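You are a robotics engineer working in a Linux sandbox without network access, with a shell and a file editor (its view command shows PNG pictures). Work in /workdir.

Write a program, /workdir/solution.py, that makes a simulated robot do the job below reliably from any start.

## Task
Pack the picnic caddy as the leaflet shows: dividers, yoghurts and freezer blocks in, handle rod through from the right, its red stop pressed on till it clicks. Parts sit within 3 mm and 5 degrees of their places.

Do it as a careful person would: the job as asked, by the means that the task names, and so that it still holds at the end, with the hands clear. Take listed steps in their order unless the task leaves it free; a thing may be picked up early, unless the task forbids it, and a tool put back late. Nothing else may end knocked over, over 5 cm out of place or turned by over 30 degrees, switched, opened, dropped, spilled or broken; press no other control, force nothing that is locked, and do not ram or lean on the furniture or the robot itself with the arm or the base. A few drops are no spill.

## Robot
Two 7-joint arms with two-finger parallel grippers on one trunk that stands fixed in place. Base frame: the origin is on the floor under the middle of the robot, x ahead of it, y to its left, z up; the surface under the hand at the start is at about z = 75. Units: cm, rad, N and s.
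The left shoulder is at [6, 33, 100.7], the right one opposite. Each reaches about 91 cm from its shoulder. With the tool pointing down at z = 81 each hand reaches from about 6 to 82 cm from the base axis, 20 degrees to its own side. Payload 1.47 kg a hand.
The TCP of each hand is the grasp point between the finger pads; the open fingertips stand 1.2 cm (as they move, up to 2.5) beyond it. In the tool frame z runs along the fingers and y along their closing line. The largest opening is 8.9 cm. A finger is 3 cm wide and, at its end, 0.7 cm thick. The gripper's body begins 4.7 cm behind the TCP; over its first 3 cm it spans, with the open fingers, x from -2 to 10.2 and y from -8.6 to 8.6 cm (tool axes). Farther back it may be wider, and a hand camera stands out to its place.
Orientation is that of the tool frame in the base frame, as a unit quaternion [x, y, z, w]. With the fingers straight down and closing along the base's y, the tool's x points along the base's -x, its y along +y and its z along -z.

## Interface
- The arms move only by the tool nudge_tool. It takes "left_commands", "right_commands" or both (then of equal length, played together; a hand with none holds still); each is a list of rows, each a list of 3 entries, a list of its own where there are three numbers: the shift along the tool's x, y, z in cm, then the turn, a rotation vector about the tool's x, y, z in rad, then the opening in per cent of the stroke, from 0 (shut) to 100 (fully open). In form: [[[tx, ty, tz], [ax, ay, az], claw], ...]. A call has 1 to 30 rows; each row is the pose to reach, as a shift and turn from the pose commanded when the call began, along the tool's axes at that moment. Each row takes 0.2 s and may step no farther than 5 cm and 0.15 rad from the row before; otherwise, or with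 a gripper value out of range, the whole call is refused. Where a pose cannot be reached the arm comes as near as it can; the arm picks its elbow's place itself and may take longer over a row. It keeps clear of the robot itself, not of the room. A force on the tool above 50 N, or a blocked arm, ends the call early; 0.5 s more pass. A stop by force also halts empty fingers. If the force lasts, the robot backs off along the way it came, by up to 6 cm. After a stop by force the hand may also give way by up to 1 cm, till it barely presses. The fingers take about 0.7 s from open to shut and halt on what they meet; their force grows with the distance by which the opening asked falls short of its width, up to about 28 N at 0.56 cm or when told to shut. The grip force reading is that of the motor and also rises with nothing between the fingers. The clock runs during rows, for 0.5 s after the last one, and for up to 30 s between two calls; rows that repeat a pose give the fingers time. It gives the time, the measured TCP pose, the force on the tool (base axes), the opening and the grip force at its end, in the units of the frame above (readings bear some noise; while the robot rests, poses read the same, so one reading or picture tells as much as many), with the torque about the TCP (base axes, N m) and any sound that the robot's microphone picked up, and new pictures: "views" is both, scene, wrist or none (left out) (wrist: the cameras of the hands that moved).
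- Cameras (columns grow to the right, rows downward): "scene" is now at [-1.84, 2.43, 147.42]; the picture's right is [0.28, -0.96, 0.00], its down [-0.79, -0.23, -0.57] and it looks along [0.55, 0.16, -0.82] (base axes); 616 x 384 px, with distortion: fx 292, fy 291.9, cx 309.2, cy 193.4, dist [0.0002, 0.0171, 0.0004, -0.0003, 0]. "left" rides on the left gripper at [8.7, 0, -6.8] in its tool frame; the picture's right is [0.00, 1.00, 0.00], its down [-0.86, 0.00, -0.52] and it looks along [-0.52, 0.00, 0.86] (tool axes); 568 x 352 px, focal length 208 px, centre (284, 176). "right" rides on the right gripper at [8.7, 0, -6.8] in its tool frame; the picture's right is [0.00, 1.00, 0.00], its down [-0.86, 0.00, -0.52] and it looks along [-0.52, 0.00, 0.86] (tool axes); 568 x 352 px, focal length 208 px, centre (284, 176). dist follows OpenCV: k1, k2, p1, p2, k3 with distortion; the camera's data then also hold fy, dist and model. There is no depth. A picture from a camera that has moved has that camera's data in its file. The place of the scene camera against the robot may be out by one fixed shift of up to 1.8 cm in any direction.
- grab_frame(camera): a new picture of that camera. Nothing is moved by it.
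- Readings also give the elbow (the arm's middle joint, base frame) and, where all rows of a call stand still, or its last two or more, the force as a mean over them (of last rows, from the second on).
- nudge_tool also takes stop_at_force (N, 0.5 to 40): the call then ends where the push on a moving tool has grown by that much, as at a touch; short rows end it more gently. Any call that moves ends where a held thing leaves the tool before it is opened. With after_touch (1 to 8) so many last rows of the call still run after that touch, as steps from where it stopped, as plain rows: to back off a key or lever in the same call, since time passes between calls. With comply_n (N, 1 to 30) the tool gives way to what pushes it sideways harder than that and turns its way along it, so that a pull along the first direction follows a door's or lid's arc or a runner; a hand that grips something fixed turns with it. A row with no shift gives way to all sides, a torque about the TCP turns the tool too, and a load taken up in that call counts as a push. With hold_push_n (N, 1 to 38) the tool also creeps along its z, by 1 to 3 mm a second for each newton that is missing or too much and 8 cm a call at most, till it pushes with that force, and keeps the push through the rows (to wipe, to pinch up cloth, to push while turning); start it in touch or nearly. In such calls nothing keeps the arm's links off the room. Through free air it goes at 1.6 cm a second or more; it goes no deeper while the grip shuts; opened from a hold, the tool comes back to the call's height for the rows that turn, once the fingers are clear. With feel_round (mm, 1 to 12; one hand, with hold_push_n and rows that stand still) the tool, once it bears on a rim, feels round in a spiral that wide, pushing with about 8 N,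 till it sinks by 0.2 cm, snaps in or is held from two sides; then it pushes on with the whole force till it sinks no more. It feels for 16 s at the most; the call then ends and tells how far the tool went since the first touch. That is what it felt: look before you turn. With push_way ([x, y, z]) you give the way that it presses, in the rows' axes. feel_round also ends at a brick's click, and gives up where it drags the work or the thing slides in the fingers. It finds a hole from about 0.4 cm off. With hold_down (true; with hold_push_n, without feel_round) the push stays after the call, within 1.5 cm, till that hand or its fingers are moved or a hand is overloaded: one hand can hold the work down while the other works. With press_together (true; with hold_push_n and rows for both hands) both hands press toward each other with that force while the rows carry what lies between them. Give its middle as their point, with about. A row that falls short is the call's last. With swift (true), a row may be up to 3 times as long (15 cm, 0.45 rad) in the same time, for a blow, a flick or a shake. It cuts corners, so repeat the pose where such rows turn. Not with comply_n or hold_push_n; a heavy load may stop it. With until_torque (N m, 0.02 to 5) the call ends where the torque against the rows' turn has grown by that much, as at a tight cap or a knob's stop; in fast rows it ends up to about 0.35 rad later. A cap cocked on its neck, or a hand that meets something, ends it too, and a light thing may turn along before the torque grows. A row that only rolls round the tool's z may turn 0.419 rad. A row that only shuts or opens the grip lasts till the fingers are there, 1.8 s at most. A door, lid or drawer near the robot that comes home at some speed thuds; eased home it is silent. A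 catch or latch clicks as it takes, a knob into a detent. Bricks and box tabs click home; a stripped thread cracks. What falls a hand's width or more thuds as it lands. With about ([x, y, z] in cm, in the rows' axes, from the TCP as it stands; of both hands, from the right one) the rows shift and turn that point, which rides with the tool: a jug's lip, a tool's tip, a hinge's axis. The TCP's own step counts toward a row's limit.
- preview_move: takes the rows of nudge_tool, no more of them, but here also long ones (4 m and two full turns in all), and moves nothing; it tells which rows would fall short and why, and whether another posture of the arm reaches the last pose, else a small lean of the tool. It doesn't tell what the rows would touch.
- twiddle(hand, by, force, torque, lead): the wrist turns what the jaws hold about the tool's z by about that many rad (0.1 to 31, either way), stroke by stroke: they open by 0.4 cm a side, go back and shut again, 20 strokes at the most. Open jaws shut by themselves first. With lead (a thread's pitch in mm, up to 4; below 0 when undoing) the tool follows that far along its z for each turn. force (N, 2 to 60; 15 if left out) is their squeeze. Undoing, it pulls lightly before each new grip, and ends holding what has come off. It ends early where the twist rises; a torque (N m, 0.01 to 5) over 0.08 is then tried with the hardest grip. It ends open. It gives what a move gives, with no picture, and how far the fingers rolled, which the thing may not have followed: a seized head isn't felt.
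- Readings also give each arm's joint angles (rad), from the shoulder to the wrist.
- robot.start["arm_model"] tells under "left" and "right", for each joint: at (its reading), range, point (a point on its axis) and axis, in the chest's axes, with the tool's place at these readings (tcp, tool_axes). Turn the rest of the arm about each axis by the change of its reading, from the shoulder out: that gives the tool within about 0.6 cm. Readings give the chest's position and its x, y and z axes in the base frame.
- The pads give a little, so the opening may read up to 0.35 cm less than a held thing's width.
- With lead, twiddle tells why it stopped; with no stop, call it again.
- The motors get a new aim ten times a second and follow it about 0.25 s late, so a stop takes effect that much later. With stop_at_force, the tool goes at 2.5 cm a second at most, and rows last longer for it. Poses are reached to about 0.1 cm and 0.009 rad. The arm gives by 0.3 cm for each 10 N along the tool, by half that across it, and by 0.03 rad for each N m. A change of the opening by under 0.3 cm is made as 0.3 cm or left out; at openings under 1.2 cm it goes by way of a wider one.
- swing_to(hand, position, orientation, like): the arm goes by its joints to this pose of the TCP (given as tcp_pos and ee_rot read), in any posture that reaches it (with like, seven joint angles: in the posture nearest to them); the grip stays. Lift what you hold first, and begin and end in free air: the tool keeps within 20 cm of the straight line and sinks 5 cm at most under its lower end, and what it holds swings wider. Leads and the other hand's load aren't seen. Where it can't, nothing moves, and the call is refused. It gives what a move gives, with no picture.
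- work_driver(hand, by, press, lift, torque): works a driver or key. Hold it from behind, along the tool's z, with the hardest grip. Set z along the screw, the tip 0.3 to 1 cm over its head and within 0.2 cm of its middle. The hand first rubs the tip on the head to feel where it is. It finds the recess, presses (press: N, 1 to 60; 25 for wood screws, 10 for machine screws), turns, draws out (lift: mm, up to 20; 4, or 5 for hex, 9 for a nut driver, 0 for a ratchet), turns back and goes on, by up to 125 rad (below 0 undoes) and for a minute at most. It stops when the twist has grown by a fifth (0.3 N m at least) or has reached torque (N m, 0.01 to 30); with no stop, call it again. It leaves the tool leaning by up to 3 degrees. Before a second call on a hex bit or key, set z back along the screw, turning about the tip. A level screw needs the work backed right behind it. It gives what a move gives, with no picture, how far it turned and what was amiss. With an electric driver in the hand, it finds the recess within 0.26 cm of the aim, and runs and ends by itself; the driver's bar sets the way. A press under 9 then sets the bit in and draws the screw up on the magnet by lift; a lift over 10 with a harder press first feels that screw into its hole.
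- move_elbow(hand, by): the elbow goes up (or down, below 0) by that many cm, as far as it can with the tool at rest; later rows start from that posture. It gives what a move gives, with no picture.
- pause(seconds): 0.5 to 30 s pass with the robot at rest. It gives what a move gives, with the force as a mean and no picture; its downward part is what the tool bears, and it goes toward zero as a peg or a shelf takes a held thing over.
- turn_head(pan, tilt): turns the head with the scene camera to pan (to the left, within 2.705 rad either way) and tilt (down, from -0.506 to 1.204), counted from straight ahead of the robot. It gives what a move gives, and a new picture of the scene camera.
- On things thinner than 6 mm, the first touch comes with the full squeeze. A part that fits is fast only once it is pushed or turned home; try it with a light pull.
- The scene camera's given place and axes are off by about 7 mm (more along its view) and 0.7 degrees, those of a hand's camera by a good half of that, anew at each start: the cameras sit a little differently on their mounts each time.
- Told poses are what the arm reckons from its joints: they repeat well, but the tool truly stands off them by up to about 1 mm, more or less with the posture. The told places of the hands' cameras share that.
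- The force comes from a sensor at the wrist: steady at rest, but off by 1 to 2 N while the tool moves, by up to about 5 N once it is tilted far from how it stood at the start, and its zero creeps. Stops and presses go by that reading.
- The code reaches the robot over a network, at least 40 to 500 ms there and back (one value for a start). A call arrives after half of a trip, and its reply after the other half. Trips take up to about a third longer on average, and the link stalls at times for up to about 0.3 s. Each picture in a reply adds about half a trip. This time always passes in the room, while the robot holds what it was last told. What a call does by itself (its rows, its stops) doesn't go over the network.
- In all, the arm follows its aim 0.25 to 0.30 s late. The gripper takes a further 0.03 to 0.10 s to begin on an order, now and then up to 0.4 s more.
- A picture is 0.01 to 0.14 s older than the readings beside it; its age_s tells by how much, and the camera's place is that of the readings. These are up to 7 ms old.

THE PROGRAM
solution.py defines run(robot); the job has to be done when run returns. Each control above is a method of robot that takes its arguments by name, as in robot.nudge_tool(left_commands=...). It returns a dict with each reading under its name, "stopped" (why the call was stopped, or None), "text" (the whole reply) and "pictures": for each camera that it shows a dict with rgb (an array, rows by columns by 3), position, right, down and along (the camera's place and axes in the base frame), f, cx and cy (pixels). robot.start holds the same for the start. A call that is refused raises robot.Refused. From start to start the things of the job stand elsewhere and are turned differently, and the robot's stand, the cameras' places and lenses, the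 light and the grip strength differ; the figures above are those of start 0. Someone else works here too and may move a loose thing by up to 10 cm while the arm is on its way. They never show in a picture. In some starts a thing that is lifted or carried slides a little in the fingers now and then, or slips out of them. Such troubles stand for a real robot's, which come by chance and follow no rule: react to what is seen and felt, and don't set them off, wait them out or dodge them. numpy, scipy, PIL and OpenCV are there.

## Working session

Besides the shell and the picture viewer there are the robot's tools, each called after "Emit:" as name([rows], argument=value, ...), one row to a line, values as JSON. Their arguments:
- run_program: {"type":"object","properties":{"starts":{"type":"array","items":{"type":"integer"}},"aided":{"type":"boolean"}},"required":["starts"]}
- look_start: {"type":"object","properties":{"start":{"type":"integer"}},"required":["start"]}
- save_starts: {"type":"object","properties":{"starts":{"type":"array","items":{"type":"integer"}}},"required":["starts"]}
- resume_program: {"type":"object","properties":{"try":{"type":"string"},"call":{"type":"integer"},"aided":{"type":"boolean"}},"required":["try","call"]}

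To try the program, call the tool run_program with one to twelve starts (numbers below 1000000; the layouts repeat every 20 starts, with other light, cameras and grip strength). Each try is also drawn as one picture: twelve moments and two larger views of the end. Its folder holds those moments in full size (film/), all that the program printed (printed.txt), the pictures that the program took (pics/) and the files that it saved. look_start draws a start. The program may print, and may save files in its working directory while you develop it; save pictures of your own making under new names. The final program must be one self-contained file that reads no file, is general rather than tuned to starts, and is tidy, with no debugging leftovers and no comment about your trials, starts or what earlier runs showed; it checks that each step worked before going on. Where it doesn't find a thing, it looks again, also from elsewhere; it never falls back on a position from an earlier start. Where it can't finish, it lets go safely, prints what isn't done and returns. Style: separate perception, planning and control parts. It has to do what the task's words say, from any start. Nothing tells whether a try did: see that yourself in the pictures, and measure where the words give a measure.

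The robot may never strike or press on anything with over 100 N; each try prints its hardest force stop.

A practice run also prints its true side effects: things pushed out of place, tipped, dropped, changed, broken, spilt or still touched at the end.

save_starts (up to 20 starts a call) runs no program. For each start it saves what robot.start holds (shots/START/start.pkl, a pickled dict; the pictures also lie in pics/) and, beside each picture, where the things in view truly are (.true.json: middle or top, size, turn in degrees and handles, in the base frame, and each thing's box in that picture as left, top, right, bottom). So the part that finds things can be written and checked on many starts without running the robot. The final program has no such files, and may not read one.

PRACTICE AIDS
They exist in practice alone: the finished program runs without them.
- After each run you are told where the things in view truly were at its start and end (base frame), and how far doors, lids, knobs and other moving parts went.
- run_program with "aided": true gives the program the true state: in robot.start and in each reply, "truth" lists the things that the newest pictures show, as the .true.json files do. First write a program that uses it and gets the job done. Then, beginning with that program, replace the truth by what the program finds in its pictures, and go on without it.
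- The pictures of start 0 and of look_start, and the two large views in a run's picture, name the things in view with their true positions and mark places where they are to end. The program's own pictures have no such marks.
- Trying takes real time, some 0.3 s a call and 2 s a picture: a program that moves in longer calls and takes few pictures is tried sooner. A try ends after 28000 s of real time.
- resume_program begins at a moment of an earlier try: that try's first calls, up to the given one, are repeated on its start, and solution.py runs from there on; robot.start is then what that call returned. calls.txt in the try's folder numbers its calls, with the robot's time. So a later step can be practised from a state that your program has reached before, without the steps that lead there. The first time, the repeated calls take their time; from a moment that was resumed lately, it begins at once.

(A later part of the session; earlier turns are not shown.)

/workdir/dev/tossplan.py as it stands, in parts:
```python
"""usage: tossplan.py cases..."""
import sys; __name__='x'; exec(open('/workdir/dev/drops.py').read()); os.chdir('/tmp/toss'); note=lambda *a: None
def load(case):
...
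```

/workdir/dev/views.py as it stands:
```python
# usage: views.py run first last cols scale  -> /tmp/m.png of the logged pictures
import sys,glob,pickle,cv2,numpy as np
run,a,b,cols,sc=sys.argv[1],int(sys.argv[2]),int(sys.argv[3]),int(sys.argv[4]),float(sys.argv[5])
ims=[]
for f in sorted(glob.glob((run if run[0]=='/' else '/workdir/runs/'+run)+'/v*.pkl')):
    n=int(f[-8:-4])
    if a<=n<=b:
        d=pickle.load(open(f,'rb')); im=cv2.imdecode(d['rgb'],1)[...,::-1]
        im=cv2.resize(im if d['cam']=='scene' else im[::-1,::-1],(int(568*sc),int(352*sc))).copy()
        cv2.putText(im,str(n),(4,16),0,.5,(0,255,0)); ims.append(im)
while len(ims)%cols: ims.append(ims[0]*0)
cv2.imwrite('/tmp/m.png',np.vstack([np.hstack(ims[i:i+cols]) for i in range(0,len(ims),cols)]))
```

```bash
cd /workdir && export OMP_NUM_THREADS=1 OPENBLAS_NUM_THREADS=1 && sed -i "s|; note=lambda \*a: None|; note=lambda *a: None; SPY=type('S',(),dict(n=0))|" dev/tossplan.py && python dev/tossplan.py 10002 2>&1 | tail -5 && time (seq 10000 10199 | timeout 560 xargs -P2 -n25 python dev/tossplan.py > /tmp/toss/plan0.txt 2>&1); grep '^1' /tmp/toss/plan0.txt | awk '{print $2}' | sort | uniq -c; grep '^1' /tmp/toss/plan0.txt | grep -v " easy L" | sort -k2,2 -k5,5 | head -70
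```

```text
10002 awkward L18 short table [-13.3   2.7   5.3] up [ 0.93  0.37 -0.  ] cost 9.8  clear inf nudge 2.2 handover 1.2 5s
     11 HARD
     17 awkward
      2 awkward+BADHAND
     80 easy
      4 easy+BADHAND
     12 room
      1 room+BADHAND
10107 HARD L18 long  tray [-31.7   9.    2.5] up [ 0.   -0.58  0.81] cost 10.3  clear inf nudge inf handover 2.1 7s
10008 HARD L9 short caddy [-8.3  7.3  3.7] up [-0.5  -0.87  0.02] cost 16.7  clear inf nudge inf handover 3.0 16s
10014 HARD L4 short caddy [-4.8  2.   3.9] up [ 0.54  0.84 -0.02] cost 18.2  clear inf nudge inf handover 3.7 20s
10058 HARD L6 short caddy [6.8 3.7 3.6] up [ 0.46 -0.89 -0.03] cost 16.4  clear inf nudge inf handover 1.7 25s
10073 HARD L16 short caddy [-8.4  4.9  5.7] up [ 0. -1. -0.] cost 10.3  clear inf nudge inf handover 1.4 21s
10084 HARD L2 short caddy [-8.8  4.9  3.8] up [0.51 0.86 0.02] cost 17.7  clear inf nudge inf handover 2.8 23s
10100 HARD L11 short caddy [-12.4   3.6   5.9] up [-0.92  0.4  -0.  ] cost 10.5  clear inf nudge inf handover 1.7 2s
10110 HARD L14 short caddy [7.5 8.7 3.8] up [-0.5  -0.87  0.02] cost 10.4  clear inf nudge inf handover 0.9 30s
10126 HARD L10 short caddy [-8.3  6.1  4.6] up [-0.49  0.78  0.39] cost 10.7  clear inf nudge inf handover 1.1 21s
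10128 HARD L9 short caddy [-2.2  9.5  0.9] up [-0. -1.  0.] cost 10.4  clear inf nudge inf handover 2.6 20s
10076 HARD L15 short table [-13.8   6.7   0.2] up [-0.  1.  0.] cost 36.7  clear inf nudge inf 30s
10083 awkward L16 long  table [-15.5  12.2   1.3] up [-0.07  0.99 -0.12] cost 5.2  clear inf nudge inf handover 0.3 13s
10042 awkward L12 short caddy [1.5 4.3 3.4] up [-0.43  0.9  -0.05] cost 5.1  clear inf nudge inf handover 1.1 14s
10090 awkward L14 short caddy [-3.7  5.1  4.7] up [0.53 0.78 0.35] cost 5.9  clear inf nudge inf handover 0.7 19s
10092 awkward L11 short caddy [-12.5   5.1   6.4] up [0.22 0.3  0.93] cost 5.7  clear inf nudge inf handover 1.8 3s
10002 awkward L18 short table [-13.3   2.7   5.3] up [ 0.93  0.37 -0.  ] cost 9.8  clear inf nudge 2.2 handover 1.2 5s
10049 awkward L4 short table [-13.6   2.6   0.8] up [-0.07  0.99 -0.1 ] cost 5.7  clear inf nudge 2.2 handover 1.9 9s
10054 awkward L16 short table [-6.4 -4.1  0.2] up [-0. -1.  0.] cost 8.3  clear inf nudge 0.9 handover 1.4 20s
10021 awkward L2 short tray [-25.2   1.5   3.3] up [ 0.  -0.6 -0.8] cost 5.9  clear inf nudge 2.2 handover 2.1 8s
10032 awkward L14 short tray [-17.7   7.5   3.5] up [-0.34 -0.73  0.59] cost 8.6  clear 0.3 nudge 3.1 handover 2.0 23s
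10036 awkward L11 short tray [-19.   -0.8   2.2] up [ 0.18 -0.89 -0.43] cost 6.0  clear 1.2 nudge 3.2 handover 1.7 12s
10050 awkward L12 short tray [-24.7  -0.6   2. ] up [0.   0.81 0.59] cost 5.9  clear 2.9 nudge inf handover 2.9 22s
10053 awkward L5 short tray [-34.5   0.3   1.9] up [0.   0.83 0.55] cost 5.1  clear 2.2 nudge inf handover 0.8 11s
10060 awkward L3 short tray [-17.7   3.3   3.7] up [-0.05 -0.29  0.96] cost 5.1  clear 0.4 nudge 2.1 7s
10062 awkward L6 short tray [-38.9   0.2   1.4] up [0.   0.94 0.35] cost 5.3  clear inf nudge 1.8 handover 2.5 13s
10065 awkward L2 short tray [-37.5   5.8   2.8] up [-0.09 -0.69  0.72] cost 9.7  clear 0.4 nudge 1.9 handover 1.1 10s
10101 awkward L19 short tray [-36.3  -5.3   1.8] up [0.01 0.87 0.49] cost 9.9  clear 6.7 nudge 2.0 handover 1.1 12s
10109 awkward L17 short tray [-37.9   4.3   1.7] up [ 0.05 -0.95 -0.32] cost 9.9  clear 0.7 nudge 2.2 handover 0.9 16s
10096 awkward+BADHAND L2 short caddy [-6.3 10.4  4.2] up [-0.58  0.82  0.05] cost 6.8  clear inf nudge inf handover 8.6 aside 13.2 25s
10006 awkward+BADHAND L7 short tray [-21.7   4.    2.2] up [ 0.   -0.73  0.68] cost 5.8  clear 0.2 nudge 9.1 handover 5.3 aside 36.2 24s
10017 easy+BADHAND L18 short tray [-33.3   0.9   2.7] up [0.09 0.74 0.67] cost 4.0  handover 9.6 aside 38.1 7s
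10022 easy+BADHAND L14 short tray [-37.7   0.7   1.8] up [-0. -1.  0.] cost 2.5  handover 7.7 aside 12.9 6s
10085 easy+BADHAND L11 short tray [-21.7   3.9   1.8] up [-0. -1. -0.] cost 3.4  handover 8.0 aside 12.8 7s
10089 easy+BADHAND L9 short tray [-26.7   2.6   1.8] up [ 0.14 -0.97  0.18] cost 3.9  handover 8.5 aside 33.6 8s
10013 room L9 short tray [-38.    5.1   1.8] up [ 0. -1. -0.] cost 25.2  clear 0.5 nudge 1.3 25s
10041 room L11 short tray [-37.6  -3.9   1.7] up [ 0.18  0.98 -0.06] cost 31.2  clear 1.1 nudge 1.4 25s
10052 room L6 short tray [-23.2   5.7   2.1] up [ 0.   -0.76  0.65] cost 26.1  clear 1.3 nudge inf 20s
10061 room L0 short tray [-38.4   0.2   2. ] up [-0.    0.81  0.59] cost 25.5  clear 2.5 nudge inf 20s
10069 room L5 short tray [-35.8   5.9   2.7] up [-0.   -0.43  0.9 ] cost 33.5  clear 0.3 nudge inf 15s
10070 room L2 short tray [-39.2  -3.6   2. ] up [0.   1.   0.07] cost 29.0  clear 1.0 nudge 2.0 25s
10081 room L9 short tray [-25.9   4.3   1.6] up [0.   0.91 0.41] cost 17.3  clear 0.6 nudge inf handover 3.0 14s
10086 room L19 short tray [-39.7  -5.5   1.8] up [-0.    0.87  0.5 ] cost 10.4  clear 2.6 nudge inf handover 2.1 12s
10093 room L6 short tray [-36.8   5.6   1.8] up [-0. -1. -0.] cost 22.1  clear 0.0 nudge 1.1 26s
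10102 room L19 short tray [-41.1   4.9   1.8] up [-0. -1. -0.] cost 22.0  clear 0.1 nudge 0.9 23s
10118 room L6 short tray [-39.6   5.7   1.8] up [ 0. -1.  0.] cost 22.0  clear 0.0 nudge 0.7 26s
10129 room L19 short tray [-40.2   0.1   1.8] up [-0. -1.  0.] cost 22.3  clear 0.7 nudge 1.0 26s
10094 room+BADHAND L16 short tray [-17.1   6.    1.4] up [0. 1. 0.] cost 15.4  clear 0.9 nudge 3.6 handover 8.7 aside 34.5 35s
real	9m20.008s
user	13m40.222s
sys	0m0.357s
```

```bash
cd /workdir && cat dev/t_any.py; cat dev/any.cfg; cat dev/build.py; python dev/build.py hooks.py t_any.py
```

```text
# ---- development: take the job up from any state with empty hands ----
_survey = Job.survey
def survey(self):
    P, T = self.pilot, self.table
    for h in HANDS:
        if P.openings[h] < 2: P.grip(h, 2.5)
    for h in HANDS:
        if P.tools[h][2, 3] < 98: P.go(h, moved(P.tools[h], (98 - P.tools[h][2, 3]) * Z))
    _survey(self)
    T.parts = [p for p in T.parts if p.carrier is None]
    hand = nearer_hand(T.caddy.pose[:3, 3])
    views = P.circle(hand, *[T.caddy.pose[:3, 3]] * 2)
    seen = {(t['name'], tuple(np.round(t['centre']))): t for v in views for t in v.truth or []}
    for t in seen.values():
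        for kind, place in PLACES:
            if any(n in t['name'] and k == kind for n, k in KINDS.items()) and np.linalg.norm(apply(T.caddy.pose, place[:3, 3]) - t['centre']) < 0.8 and not T.seated(kind, place, 4):
                T.parts.append(Body(kind, place, T.caddy))
    note('missing', T.missing())
    T.review(views, True)
    if T.missing(): self.recover()
Job.survey = survey
_all_steps = Job.steps
Job.steps = lambda s: [st for i, st in enumerate(_all_steps(s)) if i == 0 or i in eval(open('/workdir/dev/any.cfg').read())]
range(16,18)
import sys,glob
parts=[open(f).read() for f in sorted(glob.glob('/workdir/src/*.py'))]
parts+=[open('/workdir/dev/'+f).read() for f in sys.argv[1:]]
s=''.join(parts); compile(s,'solution.py','exec'); open('/workdir/solution.py','w').write(s); print(len(s.splitlines()),'lines')
2906 lines
```

```bash
cd /workdir && echo "range(2,5)" > dev/any.cfg
```

```text
(no output)
```

Emit:
resume_program(try="062_start1057", call=210, aided=true)

```text
start 1057: the program ran to its end; ended at 1091 s after 146 calls; force stops 0; side effects: none; picture: runs/063_start1057/film.png
truly, at the start (base frame, cm): wooden picnic caddy middle [48.2, 6.0, 82.8], turned -76.0 degrees; short divider middle [40.4, 44.5, 77.8], turned -89.0 degrees; short divider middle [40.7, 29.7, 77.8], turned -89.0 degrees; short divider middle [35.4, 44.4, 77.8], turned -89.0 degrees; long divider middle [45.4, 37.2, 77.8], turned -89.0 degrees; handle rod middle [30.2, 36.9, 77.0], turned -73.0 degrees; sealed grape yoghurt middle [43.8, -13.2, 80.3], turned -90.0 degrees; sealed grape yoghurt middle [43.8, -20.8, 80.3], turned -90.0 degrees; sealed grape yoghurt middle [43.8, -28.4, 80.3], turned -90.0 degrees; blue freezer block middle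 [43.8, -36.0, 80.2], turned -90.0 degrees; sealed orange yoghurt middle [34.6, -13.1, 80.3], turned -90.0 degrees; sealed orange yoghurt middle [34.6, -20.7, 80.3], turned -90.0 degrees; sealed orange yoghurt middle [34.6, -28.3, 80.3], turned -90.0 degrees; blue freezer block middle [34.6, -35.9, 80.2], turned -90.0 degrees; red end stop middle [35.3, 29.6, 76.3], turned -89.0 degrees; right caddy tray middle [39.2, -24.5, 75.6], turned -90.0 degrees
truly, at the end (base frame, cm): wooden picnic caddy middle [44.0, 2.5, 82.8], turned -90.0 degrees; short divider middle [44.0, 2.5, 78.1], turned 0.0 degrees; short divider middle [44.1, 8.2, 78.1], turned 0.0 degrees; short divider middle [41.2, 16.9, 80.4], turned -86.0 degrees; long divider middle [45.3, 37.2, 77.8], turned -89.0 degrees; handle rod middle [30.1, 36.9, 77.0], turned -90.0 degrees; sealed grape yoghurt middle [43.9, -13.2, 80.3], turned -90.0 degrees; sealed grape yoghurt middle [43.8, -20.8, 80.3], turned -90.0 degrees; sealed grape yoghurt middle [43.8, -28.4, 80.3], turned -90.0 degrees; blue freezer block middle [43.7, -36.0, 80.2], turned -90.0 degrees; sealed orange yoghurt middle [34.7, -13.2, 80.3], turned -90.0 degrees; sealed orange yoghurt middle [34.6, -20.8, 80.3], turned -90.0 degrees; sealed orange yoghurt middle [34.6, -28.4, 80.3], turned -90.0 degrees; blue freezer block middle [34.5, -36.0, 80.2], turned -90.0 degrees; red end stop middle [35.3, 29.6, 76.3], turned -89.0 degrees; left caddy tray middle [37.3, 37.0, 75.9], turned -89.0 degrees
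[87] put in the short divider: room had to be made round the short divider
[108] put in the short divider: there is no way to take the short divider
[146] Not done: put in the short divider
calls 146 clock 1091
```

```bash
cd /workdir && grep -v "   !" runs/063_start1057/notes.txt | grep "PRINT\|plan\|FORGET\|rest short\|drawing\|handover\|feel\|STEP" | cut -c1-200 | head -40; grep -n "nudge_tool" runs/063_start1057/log.txt | sed -n '45,62p' | cut -c1-230; python dev/views.py 063_start1057 60 110 4 0.6
```

```text
0 0 STEP find the kit
62 695 STEP put in the short divider
62 695 STEP put in the short divider
62 695 STEP put in the short divider
70 716   rest short divider  [44.14 15.81 77.4 ] [ 0. -0.  1.] 0.81
78 739   rest short divider  [41.58 17.05 80.46] [0.99 0.15 0.  ] 0.99
78 739   plan short divider 15.82 left [41.58 17.05 80.46] tool z [-0.68  0.17 -0.72] grip [6.41 0.   2.3 ] yaw -164 open 2.2 0.7s
78 739   plan short divider 15.82 left [41.58 17.05 80.46] tool z [-0.68  0.17 -0.72] grip [6.41 0.   2.3 ] yaw -164 open 2.2 1.2s
78 739   drawing short divider 1.99 left [41.6  18.15 83.68] [-11.     0.24   0.  ] True 5.2s
85 779   feel left 3 True short [0.05 1.11 1.27] [-0.7  0.6  1. ]
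87 788 PRINT put in the short divider: room had to be made round the short divider
91 789 FORGET short divider [41.58 17.05 80.46]
100 811   rest short divider  [59.05 45.47 81.11] [-0.93  0.36  0.02] 0.8
108 835   rest short divider  [55.21 44.08 77.4 ] [ 0. -0.  1.] 0.56
108 835   plan short divider 39.83 left [55.21 44.08 77.4 ] tool z [ 0.01  0.77 -0.64] grip [-6.41  0.    2.3 ] yaw 89 open 2.2 4.9s
108 835   plan short divider 39.83 left [55.21 44.08 77.4 ] tool z [ 0.01  0.77 -0.64] grip [-6.41  0.    2.3 ] yaw 89 open 2.2 22.4s
108 835   drawing short divider inf 0.0s
108 835 PRINT put in the short divider: there is no way to take the short divider
111 835   plan short divider 40.11 left [54.87 44.21 77.39] tool z [ 0.01  0.77 -0.64] grip [-6.41  0.    2.3 ] yaw 89 open 2.2 4.9s
111 835   plan short divider 40.11 left [54.87 44.21 77.39] tool z [ 0.01  0.77 -0.64] grip [-6.41  0.    2.3 ] yaw 89 open 2.2 22.5s
111 835   drawing short divider inf 0.0s
111 835 PRINT put in the short divider: there is no way to take the short divider
114 835 FORGET short divider [54.87 44.21 77.39]
122 905   rest short divider  [41.74 20.07 80.82] [-0.28 -0.68  0.68] 0.68
130 932   rest short divider  [58.84 45.54 80.86] [ 0.91 -0.42 -0.  ] 0.67
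130 932   plan short divider 43.33 left [58.84 45.54 80.86] tool z [ 0.17 -0.59 -0.79] grip [-3.9   0.18 -0.08] yaw -108 open 6.29 23.9s
130 932   plan short divider 43.33 left [58.84 45.54 80.86] tool z [ 0.17 -0.59 -0.79] grip [-3.9   0.18 -0.08] yaw -108 open 6.29 24.4s
130 932   drawing short divider 39.56 left [58.67 45.37 83.81] [-14.03  14.26   0.  ] True 11.5s
130 932 PRINT put in the short divider: there is no way to take the short divider
133 932   plan short divider 43.47 left [58.91 45.78 80.86] tool z [ 0.16 -0.6  -0.79] grip [-3.9   0.18 -0.08] yaw -109 open 6.29 23.4s
133 932   plan short divider 43.47 left [58.91 45.78 80.86] tool z [ 0.16 -0.6  -0.79] grip [-3.9   0.18 -0.08] yaw -109 open 6.29 23.8s
133 932   drawing short divider 39.54 left [58.74 45.62 83.81] [-14.02  14.27   0.  ] True 11.2s
133 932 PRINT put in the short divider: there is no way to take the short divider
136 932   plan short divider 43.48 left [58.95 45.75 80.86] tool z [ 0.17 -0.59 -0.79] grip [-3.9   0.73 -0.32] yaw -108 open 6.29 23.2s
136 932   plan short divider 43.48 left [58.95 45.75 80.86] tool z [ 0.17 -0.59 -0.79] grip [-3.9   0.73 -0.32] yaw -108 open 6.29 23.7s
136 932   drawing short divider 39.58 left [58.78 45.58 83.81] [-14.01  14.27   0.  ] True 11.1s
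136 932 PRINT put in the short divider: there is no way to take the short divider
139 932   plan short divider 43.65 left [59.04 45.71 80.86] tool z [ 0.18 -0.59 -0.79] grip [-3.9   0.73 -0.32] yaw -108 open 6.29 22.8s
139 932   plan short divider 43.65 left [59.04 45.71 80.86] tool z [ 0.18 -0.59 -0.79] grip [-3.9   0.73 -0.32] yaw -108 open 6.29 23.3s
139 932   drawing short divider 39.68 left [58.73 46.03 84.12] [-14.02  14.27   0.  ] True 11.0s
46:85 nudge_tool 779.4 {'stop_at_force': 3} ('L', 18, [41.63, 18.49, 84.03], [10.61, 32.71, 130.09], [0.129, -0.021, -0.051], -0.735, 0.0, [-0.7, 0.6, 1.0]) STOP
47:86 nudge_tool 785.6 {'stop_at_force': 12, 'hold_push_n': 4, 'push_way': [-0.0, -0.6427876096865393, 0.766044443118978]} ('L', 28, [30.64, 18.68, 80.96], [3.5, 33.49, 130.39], [0.159, -0.265, -0.026], -0.859, 0.0, [-0.2, 0.2, 0.
48:87 nudge_tool 788.0 {} ('L', 9, [30.61, 20.94, 83.65], [-0.5, 33.8, 129.7], [0.068, -0.396, -0.07], -0.747, 0.0, [-0.5, 0.3, 0.5]) 
49:88 nudge_tool 789.4 {} ('L', 4, [30.64, 20.95, 89.44], [-6.39, 33.4, 127.8], [0.01, -0.607, -0.059], -0.536, 0.0, [-0.5, 0.2, 0.4]) 
50:92 nudge_tool 794.7 {} ('L', 18, [37.26, 18.7, 95.51], [-4.9, 35.79, 128.29], [0.271, -0.564, 0.049], -1.407, 0.0, [-0.6, -0.2, 0.6]) 
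51:93 nudge_tool 797.9 {} ('L', 13, [41.93, 17.03, 99.07], [0.59, 34.7, 129.9], [0.4, -0.367, 0.098], -2.112, 0.0, [-0.4, -0.1, 0.5]) 
52:95 nudge_tool 802.3 {} ('L', 18, [42.03, 17.13, 98.96], [2.81, 32.62, 130.29], [0.195, -0.276, 0.197], -0.754, 0.0, [-0.5, -0.1, 0.6]) 
53:97 nudge_tool 806.7 {} ('L', 18, [41.92, 17.02, 98.98], [6.39, 31.6, 130.38], [0.04, -0.155, 0.276], 0.698, 0.0, [-0.2, -0.3, 0.5]) 
54:99 nudge_tool 810.6 {} ('L', 16, [42.07, 17.09, 99.01], [1.8, 29.89, 130.0], [-0.136, -0.311, 0.499], 2.133, 0.0, [-0.2, -0.2, 0.6]) 
55:101 nudge_tool 822.2 {} ('L', 13, [59.03, 45.44, 107.33], [17.5, 36.79, 127.9], [-0.408, 0.244, 0.215], 2.309, 0.0, [-0.3, 0.0, 0.2]) 
56:103 nudge_tool 826.2 {} ('L', 16, [59.05, 45.45, 106.41], [20.3, 40.29, 125.8], [-0.599, 0.403, 0.41], 0.894, 0.0, [-0.3, 0.3, 0.3]) 
57:105 nudge_tool 830.6 {} ('L', 18, [59.05, 45.45, 107.32], [17.2, 38.72, 127.67], [-0.696, 0.276, 0.565], -0.602, 0.0, [-0.6, 0.1, 0.4]) 
58:107 nudge_tool 834.9 {} ('L', 18, [59.02, 45.49, 106.92], [14.19, 36.89, 128.99], [-0.845, 0.157, 0.747], -2.082, 0.0, [-0.2, -0.2, 0.7]) 
59:115 nudge_tool 892.0 {} ('L', 7, [54.9, 44.17, 98.98], [11.2, 33.81, 130.02], [-0.88, 0.0, 0.719], -2.105, 0.0, [-0.2, -0.4, 0.9]) 
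60:117 nudge_tool 896.4 {} ('L', 18, [54.89, 44.24, 99.02], [13.37, 36.31, 129.3], [-0.808, 0.11, 0.613], -0.641, 0.0, [-0.1, -0.1, 0.9]) 
61:119 nudge_tool 900.8 {} ('L', 18, [54.89, 44.24, 101.44], [15.8, 38.72, 128.21], [-0.759, 0.229, 0.522], 0.845, 0.0, [0.0, 0.0, 1.1]) 
62:121 nudge_tool 904.7 {} ('L', 16, [54.85, 44.15, 99.02], [13.4, 35.7, 129.4], [-0.602, 0.096, 0.396], 2.307, 0.0, [-0.1, 0.1, 1.1]) 
63:123 nudge_tool 919.8 {} ('L', 11, [41.97, 20.13, 98.98], [0.29, 27.4, 129.4], [-0.374, -0.393, 0.635], 2.054, 0.0, [-0.4, 0.0, 0.8]) 
```

View /tmp/m.png

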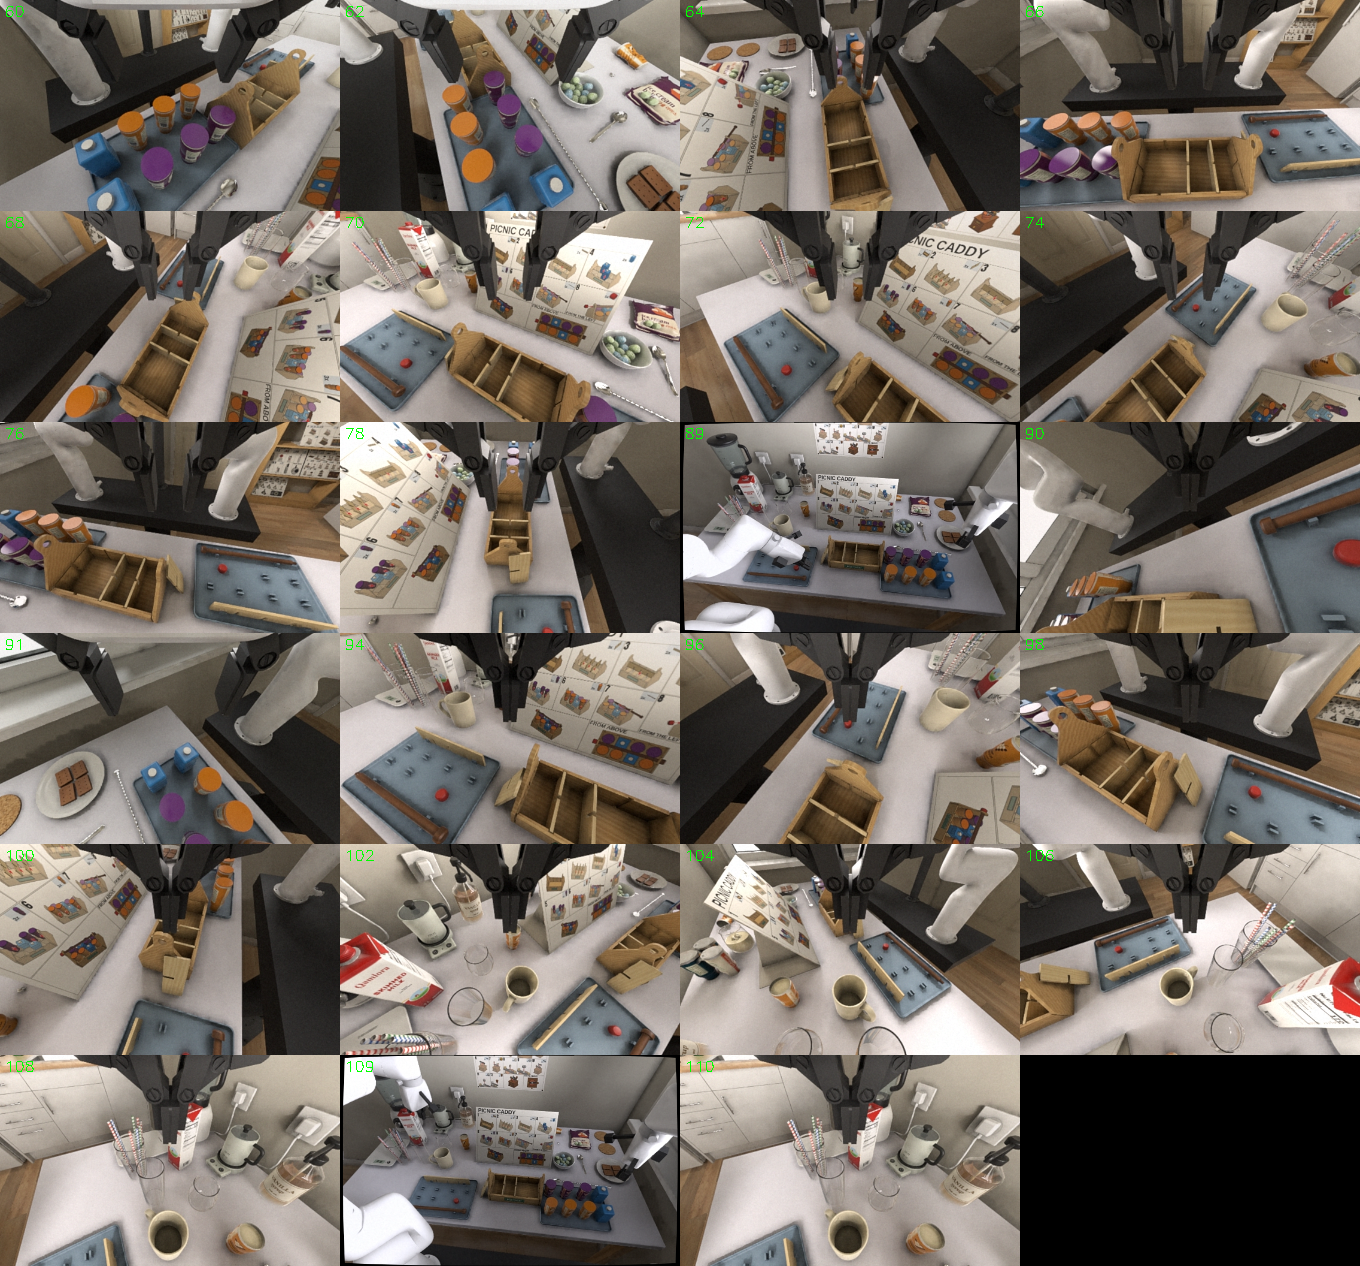

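```bash
cd /workdir && cat dev/drop2.py; sed -n 40,80p dev/lib1.py | cut -c1-220; cat dev/hooks.py | cut -c1-200 | sed -n 40,110p
```

```text
# ---- development: emulated slips anywhere on the way ----
DROP = dict(p={'divider': 0.25, 'block': 0.3, 'yoghurt': 0.3, 'rod': 0.5, 'stop': 0.7}, most=5, skip=())
RNG = np.random.default_rng()
DROPS, ARMED = [], {}
_pick = Pilot.pick
def pick(self, way, lift=2.5):
    ARMED.clear()
    _pick(self, way, lift)
    kind = way.part.kind
    key = kind, len([p for p in self.table.of_kind(kind) if p.carrier is self.table.caddy])
    if lift > 2 and key not in [k for k, _ in DROPS] and sum(d for _, d in DROPS) < DROP['most']:
        DROPS.append((key, RNG.random() < max([0] + [p for k, p in DROP['p'].items() if k in kind])))
        if DROPS[-1][1]: ARMED[way.hand] = RNG.uniform(0.05, 1.0)
Pilot.pick = pick
_travel = Arms.travel
def travel(self, hand, poses):
    if hand not in ARMED or not self.holds(hand): return _travel(self, hand, poses)
    k = int(ARMED.pop(hand) * len(poses)); a = max(0, k - 8)
    if a: _travel(self, hand, poses[:a])
    origin, asked = poses[a - 1] if a else self.tools[hand], self.asked[hand]
    rest = (poses + [poses[-1]] * 3)[a:k + 3]
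    rows = self.rows(hand, [inverse(origin) @ f for f in rest])
    for r in rows[hand + '_commands'][k - a:]: r[2] = min(100, 100 * (self.openings[hand] + 1.2) / FULL_OPENING)
    note('DROP', self.table.held_by(hand).kind, k, len(poses), apply(inverse(self.table.caddy.pose), poses[min(k, len(poses) - 1)][:3, 3]))
    self.note(self.robot.nudge_tool(**rows))
    self.grip(hand, asked)
    self.check_hold(hand)
    raise Trouble('caught again')
Arms.travel = travel
_steps = Job.steps
Job.steps = lambda s: [st for st in _steps(s) if not any(k in st[0] for k in DROP['skip'])]
        if not len(idx): continue
        rate = (r[idx].astype('f4') @ sol.normals).reshape(len(idx), *sol.planes.shape[:2]); rate[rate == 0] = 1e-9
        cr = -(sol.planes[..., :3] @ e + sol.planes[..., 3]) / rate
        en = np.where(rate < 0, cr, 0).max(2); lv = np.where(rate > 0, cr, 1e9).min(2)
        t = np.where(lv > en, en, 1e9).min(1); w = t < best[idx]
        best[idx[w]] = t[w]; lab[idx[w]] = i if i < len(bodies) else -2; hit[idx[w]] = e + r[idx[w]] * t[w, None]
    return lab.reshape(px.shape[:2]), hit.reshape(*px.shape[:2], 3), px
def draw(view, bodies, s=2):
    im = cv2.resize(view.rgb[..., ::-1], None, fx=s, fy=s, interpolation=cv2.INTER_CUBIC).copy()
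    for b in bodies:
        t = Trace(view, b, [o for o in bodies if o is not b])
        if len(t.points):
            for p in t.place()[1]: cv2.circle(im, tuple(np.round(((p + .5) * s - .5) * 8).astype(int)), 6, (0, 255, 0), -1, cv2.LINE_AA, 3)
    return im if view.name == 'scene' else im[::-1, ::-1]
def load_table(d, mounts=None):
    T = Table()
    if mounts: T.mounts = mounts
    B = [Body(b[0], inverse(d['tools'][b[2]]) @ b[1], b[2]) if b[2] else Body(b[0], b[1]) for b in d['bodies']]
    T.trays, T.caddy, T.parts = B[:2], B[2], B[3:]
    for p in T.parts:
        if not p.carrier and not T.caddy.carrier: T.rest(p, p.pose)
    return T
def true_err(b, v):
    T = [t for t in v.d['truth'] or [] if any(n in t['name'] and k == b.kind for n, k in KINDS.items())]
    if not T: return np.full(3, np.nan)
    p = b.at(v.tools)[:3, 3] + 7.85 * Z * (b.kind == 'caddy')
    return p - min(T, key=lambda t: np.linalg.norm(p - t['centre']))['centre']
_fit = fit
def fit(views, free, *a, **k):
    tr = _fit(views, free, *a, **k)
    for v in views: v.traces = [(t.place()[1], t.linearise()[0], t.strength) for t in tr if t.view is v]
    return tr
def overlay(views):
    for v in views:
        s = 2
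        im = cv2.resize(v.rgb[..., ::-1], None, fx=s, fy=s, interpolation=cv2.INTER_CUBIC).copy()
        for t in getattr(v, 'traces', []):
            for p, e, st in zip(*t):
                c = (0, 0, 0) if st < .15 else (0, 255, 0) if abs(e) < .5 else (0, 255, 255) if abs(e) < 1 else (0, 0, 255)
                cv2.circle(im, tuple(np.round(((p + .5) * s - .5) * 8).astype(int)), 6, c, -1, cv2.LINE_AA, 3)
        cv2.imwrite('o%04d.jpg' % v.n, im if v.name == 'scene' else im[::-1, ::-1], [1, 85])
def true_error(b, views):
    T = [t for v in views for t in v.truth or [] if any(n in t['name'] and k == b.kind for n, k in KINDS.items())]
    if not T: return ''
    p = b.at(views[-1].tools)[:3, 3] + 7.85 * Z * (b.kind == 'caddy')
    t = min(T, key=lambda t: np.linalg.norm(p - t['centre']))
    return f"err{(p - t['centre']).round(2)} tilt {t['tilt']}"
_confirm = Table.confirm
def confirm(self, views, *bodies):
    before = [b.pose for b in bodies]
    out = _confirm(self, views, *bodies)
    for v in views:
        tr = [t for t in (Trace(v, b, [o for o in self.bodies if o is not b]) for b in bodies) if len(t.points) > 3]
        for t in tr: t.measure(1.5)
        v.traces = [(t.place()[1], t.linearise()[0], t.strength) for t in tr]
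    overlay(views)
    note('  see', '+'.join(v.name[0] for v in views), *[f"| {b.kind}{'@' + b.carrier[0] if b.carrier in HANDS else ''} s{b.support:.2f}{'' if b.shown else '?'} d{gap(p, b.pose)[0]:.2f}/{gap(p, b.pose)
    return out
Table.confirm = confirm
def wrap_method(cls, name, after=None, before=None):
    f = getattr(cls, name)
    def g(self, *a, **k):
        if before: before(self, *a, **k)
        r = f(self, *a, **k)
        if after: after(self, r, *a, **k)
        return r
    setattr(cls, name, g)
wrap_method(Job, 'attempt', before=lambda s, name, step: note('STEP', name))
wrap_method(Pilot, 'unwind', before=lambda s, h: note('UNWIND', h, s.state[h + '_joint angles']), after=lambda s, r, h: note('  unwound', s.state[h + '_joint angles']))
wrap_method(Job, 'recover', before=lambda s: note('RECOVER'))
wrap_method(Table, 'calibrate', after=lambda s, r, views, scene: (overlay(views + [scene]), note('calibrated', s.missing(), 'caddy', s.caddy.pose[:2, 3], round(yaw_of(s.caddy.pose)), *[f'| {b.kind[:6]
wrap_method(Table, 'forget', before=lambda s, p, tools: note('FORGET', p.kind, p.at(tools)[:3, 3]))
wrap_method(Table, 'rest', after=lambda s, r, p, f: note('  rest', p.kind, 'in caddy' if p.carrier else '', p.pose[:3, 3], p.pose[:3, 2], round(p.support, 2)) if s.caddy.support and SPY.n > 40 else 0)
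wrap_method(Pilot, 'close_on', after=lambda s, r, w, o: note('  grip', w.hand, w.part.kind, 'asked', round(s.asked[w.hand], 2), 'got', s.openings[w.hand], s.state[w.hand + '_grip_force']))
wrap_method(Pilot, 'feel', after=lambda s, r, hand, goal, force, step=0: note('  feel', hand, force, r, 'short', (s.tools[hand] - goal)[:3, 3], s.force(hand)))
wrap_method(Pilot, 'advance_both', after=lambda s, r, way: note('  both', round(way, 2), s.force('left'), s.force('right'), s.tools['left'][:3, 3], s.tools['right'][:3, 3], s.clicked))
_set_down = Pilot.set_down
def set_down(s, part, frame):
    held, hand = part.pose, part.carrier
    _set_down(s, part, frame)
    foot = part.shape.low * Z; tool = s.tools[hand]; R = tool[:3, :3].T
    note('  foot', part.kind[:2], hand[0], *(R @ (apply(tool @ held, foot) - apply(frame, foot))).round(3)[:2], 'tcp', *(R @ (tool - frame @ inverse(held))[:3, 3]).round(3)[:2])
Pilot.set_down = set_down
def noted(fn):
    def g(table, parts, *a):
        t0 = time.time(); c, w = fn(table, parts, *a)
        note('  plan', parts[0].kind, round(c, 2), *([w.hand, w.part.at()[:3, 3], 'tool z', (w.part.at() @ w.grip)[:3, 2], 'grip', w.grip[:3, 3], 'yaw', round(lean_and_yaw(w.part.at() @ w.grip)[1]), '
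        return c, w
    return g
plan_fetch, plan_lift = noted(plan_fetch), noted(plan_lift)
_plan_handover = plan_handover
def plan_handover(*a):
    t0 = time.time(); r = _plan_handover(*a); note('  handover', round(r[0], 2), r[1][:3, 2], r[2][:3, 3], r[2][:3, 2], f'{time.time() - t0:.1f}s'); return r
_plan_nudge = plan_nudge
def plan_nudge(table, part):
    t0 = time.time(); r = _plan_nudge(table, part); note('  drawing', part.kind, round(r[0], 2), *([r[1][0], r[1][1][:3, 3], r[1][2], r[1][3]] if r[1] else []), f'{time.time() - t0:.1f}s'); return r
_mark_score = mark_score
def mark_score(views, body, known):
```

```bash
cd /workdir && diff -r src old/src_061 && echo same && cp old/final_061.py solution.py && wc -l solution.py src/*.py && ls runs | tail -5 && ls dev
```

```text
same
  2748 solution.py
   216 src/a_geom.py
   168 src/b_kit.py
   348 src/c_fit.py
   263 src/d_find.py
   264 src/d_table.py
   220 src/e_plan.py
   439 src/e_ways.py
   123 src/f_arms.py
   230 src/g_pilot.py
   477 src/h_job.py
  5496 total
062_start1056
062_start1057
062_start1058
062_start1059
063_start1057
allmock.sh
any.cfg
ba.py
batch.sh
build.py
c1.py
c10.py
c2.py
c3.py
c4.py
c5.py
c6.py
c7.py
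c8.py
c9.py
camstats.pkl
cfg.py
crop.py
drop.py
drop2.py
drops.py
ed.py
err_src.py
feat.pkl
final_err.py
from.cfg
he_left14.npy
he_right14.npy
hooks.py
jumps.py
k1.py
k10.py
k11.py
k12.py
k13.py
k14.py
k15.py
k16.py
k17.py
k2.py
k20.py
k21.py
k22.py
k23.py
k24.py
k25.py
k26.py
k3.py
k4.py
k5.py
k6.py
k7.py
k8.py
k9.py
lib0.py
lib1.py
m1.py
m10.py
m11.py
m12.py
m14.pkl
m2.py
m3.py
m4.py
m5.py
m6.py
m7.py
m8.py
m9.py
marks.py
meas.py
measure.py
mock.py
mont.py
moved.py
p1.py
p2.py
p3.py
p4.py
place_err.py
prof.py
q1.py
r1.py
r2.py
r3.py
reach.py
reach2.py
rect.py
s1.py
sim.py
sn.sh
survey.py
t1.py
t2.py
t3.py
t4.py
t5.py
t_any.py
t_far.py
t_from.py
t_peek.py
t_slip.py
t_truth.py
t_unwind.py
toss.py
tossplan.py
truth.cfg
views.py
w1.py
who_moved.py
```

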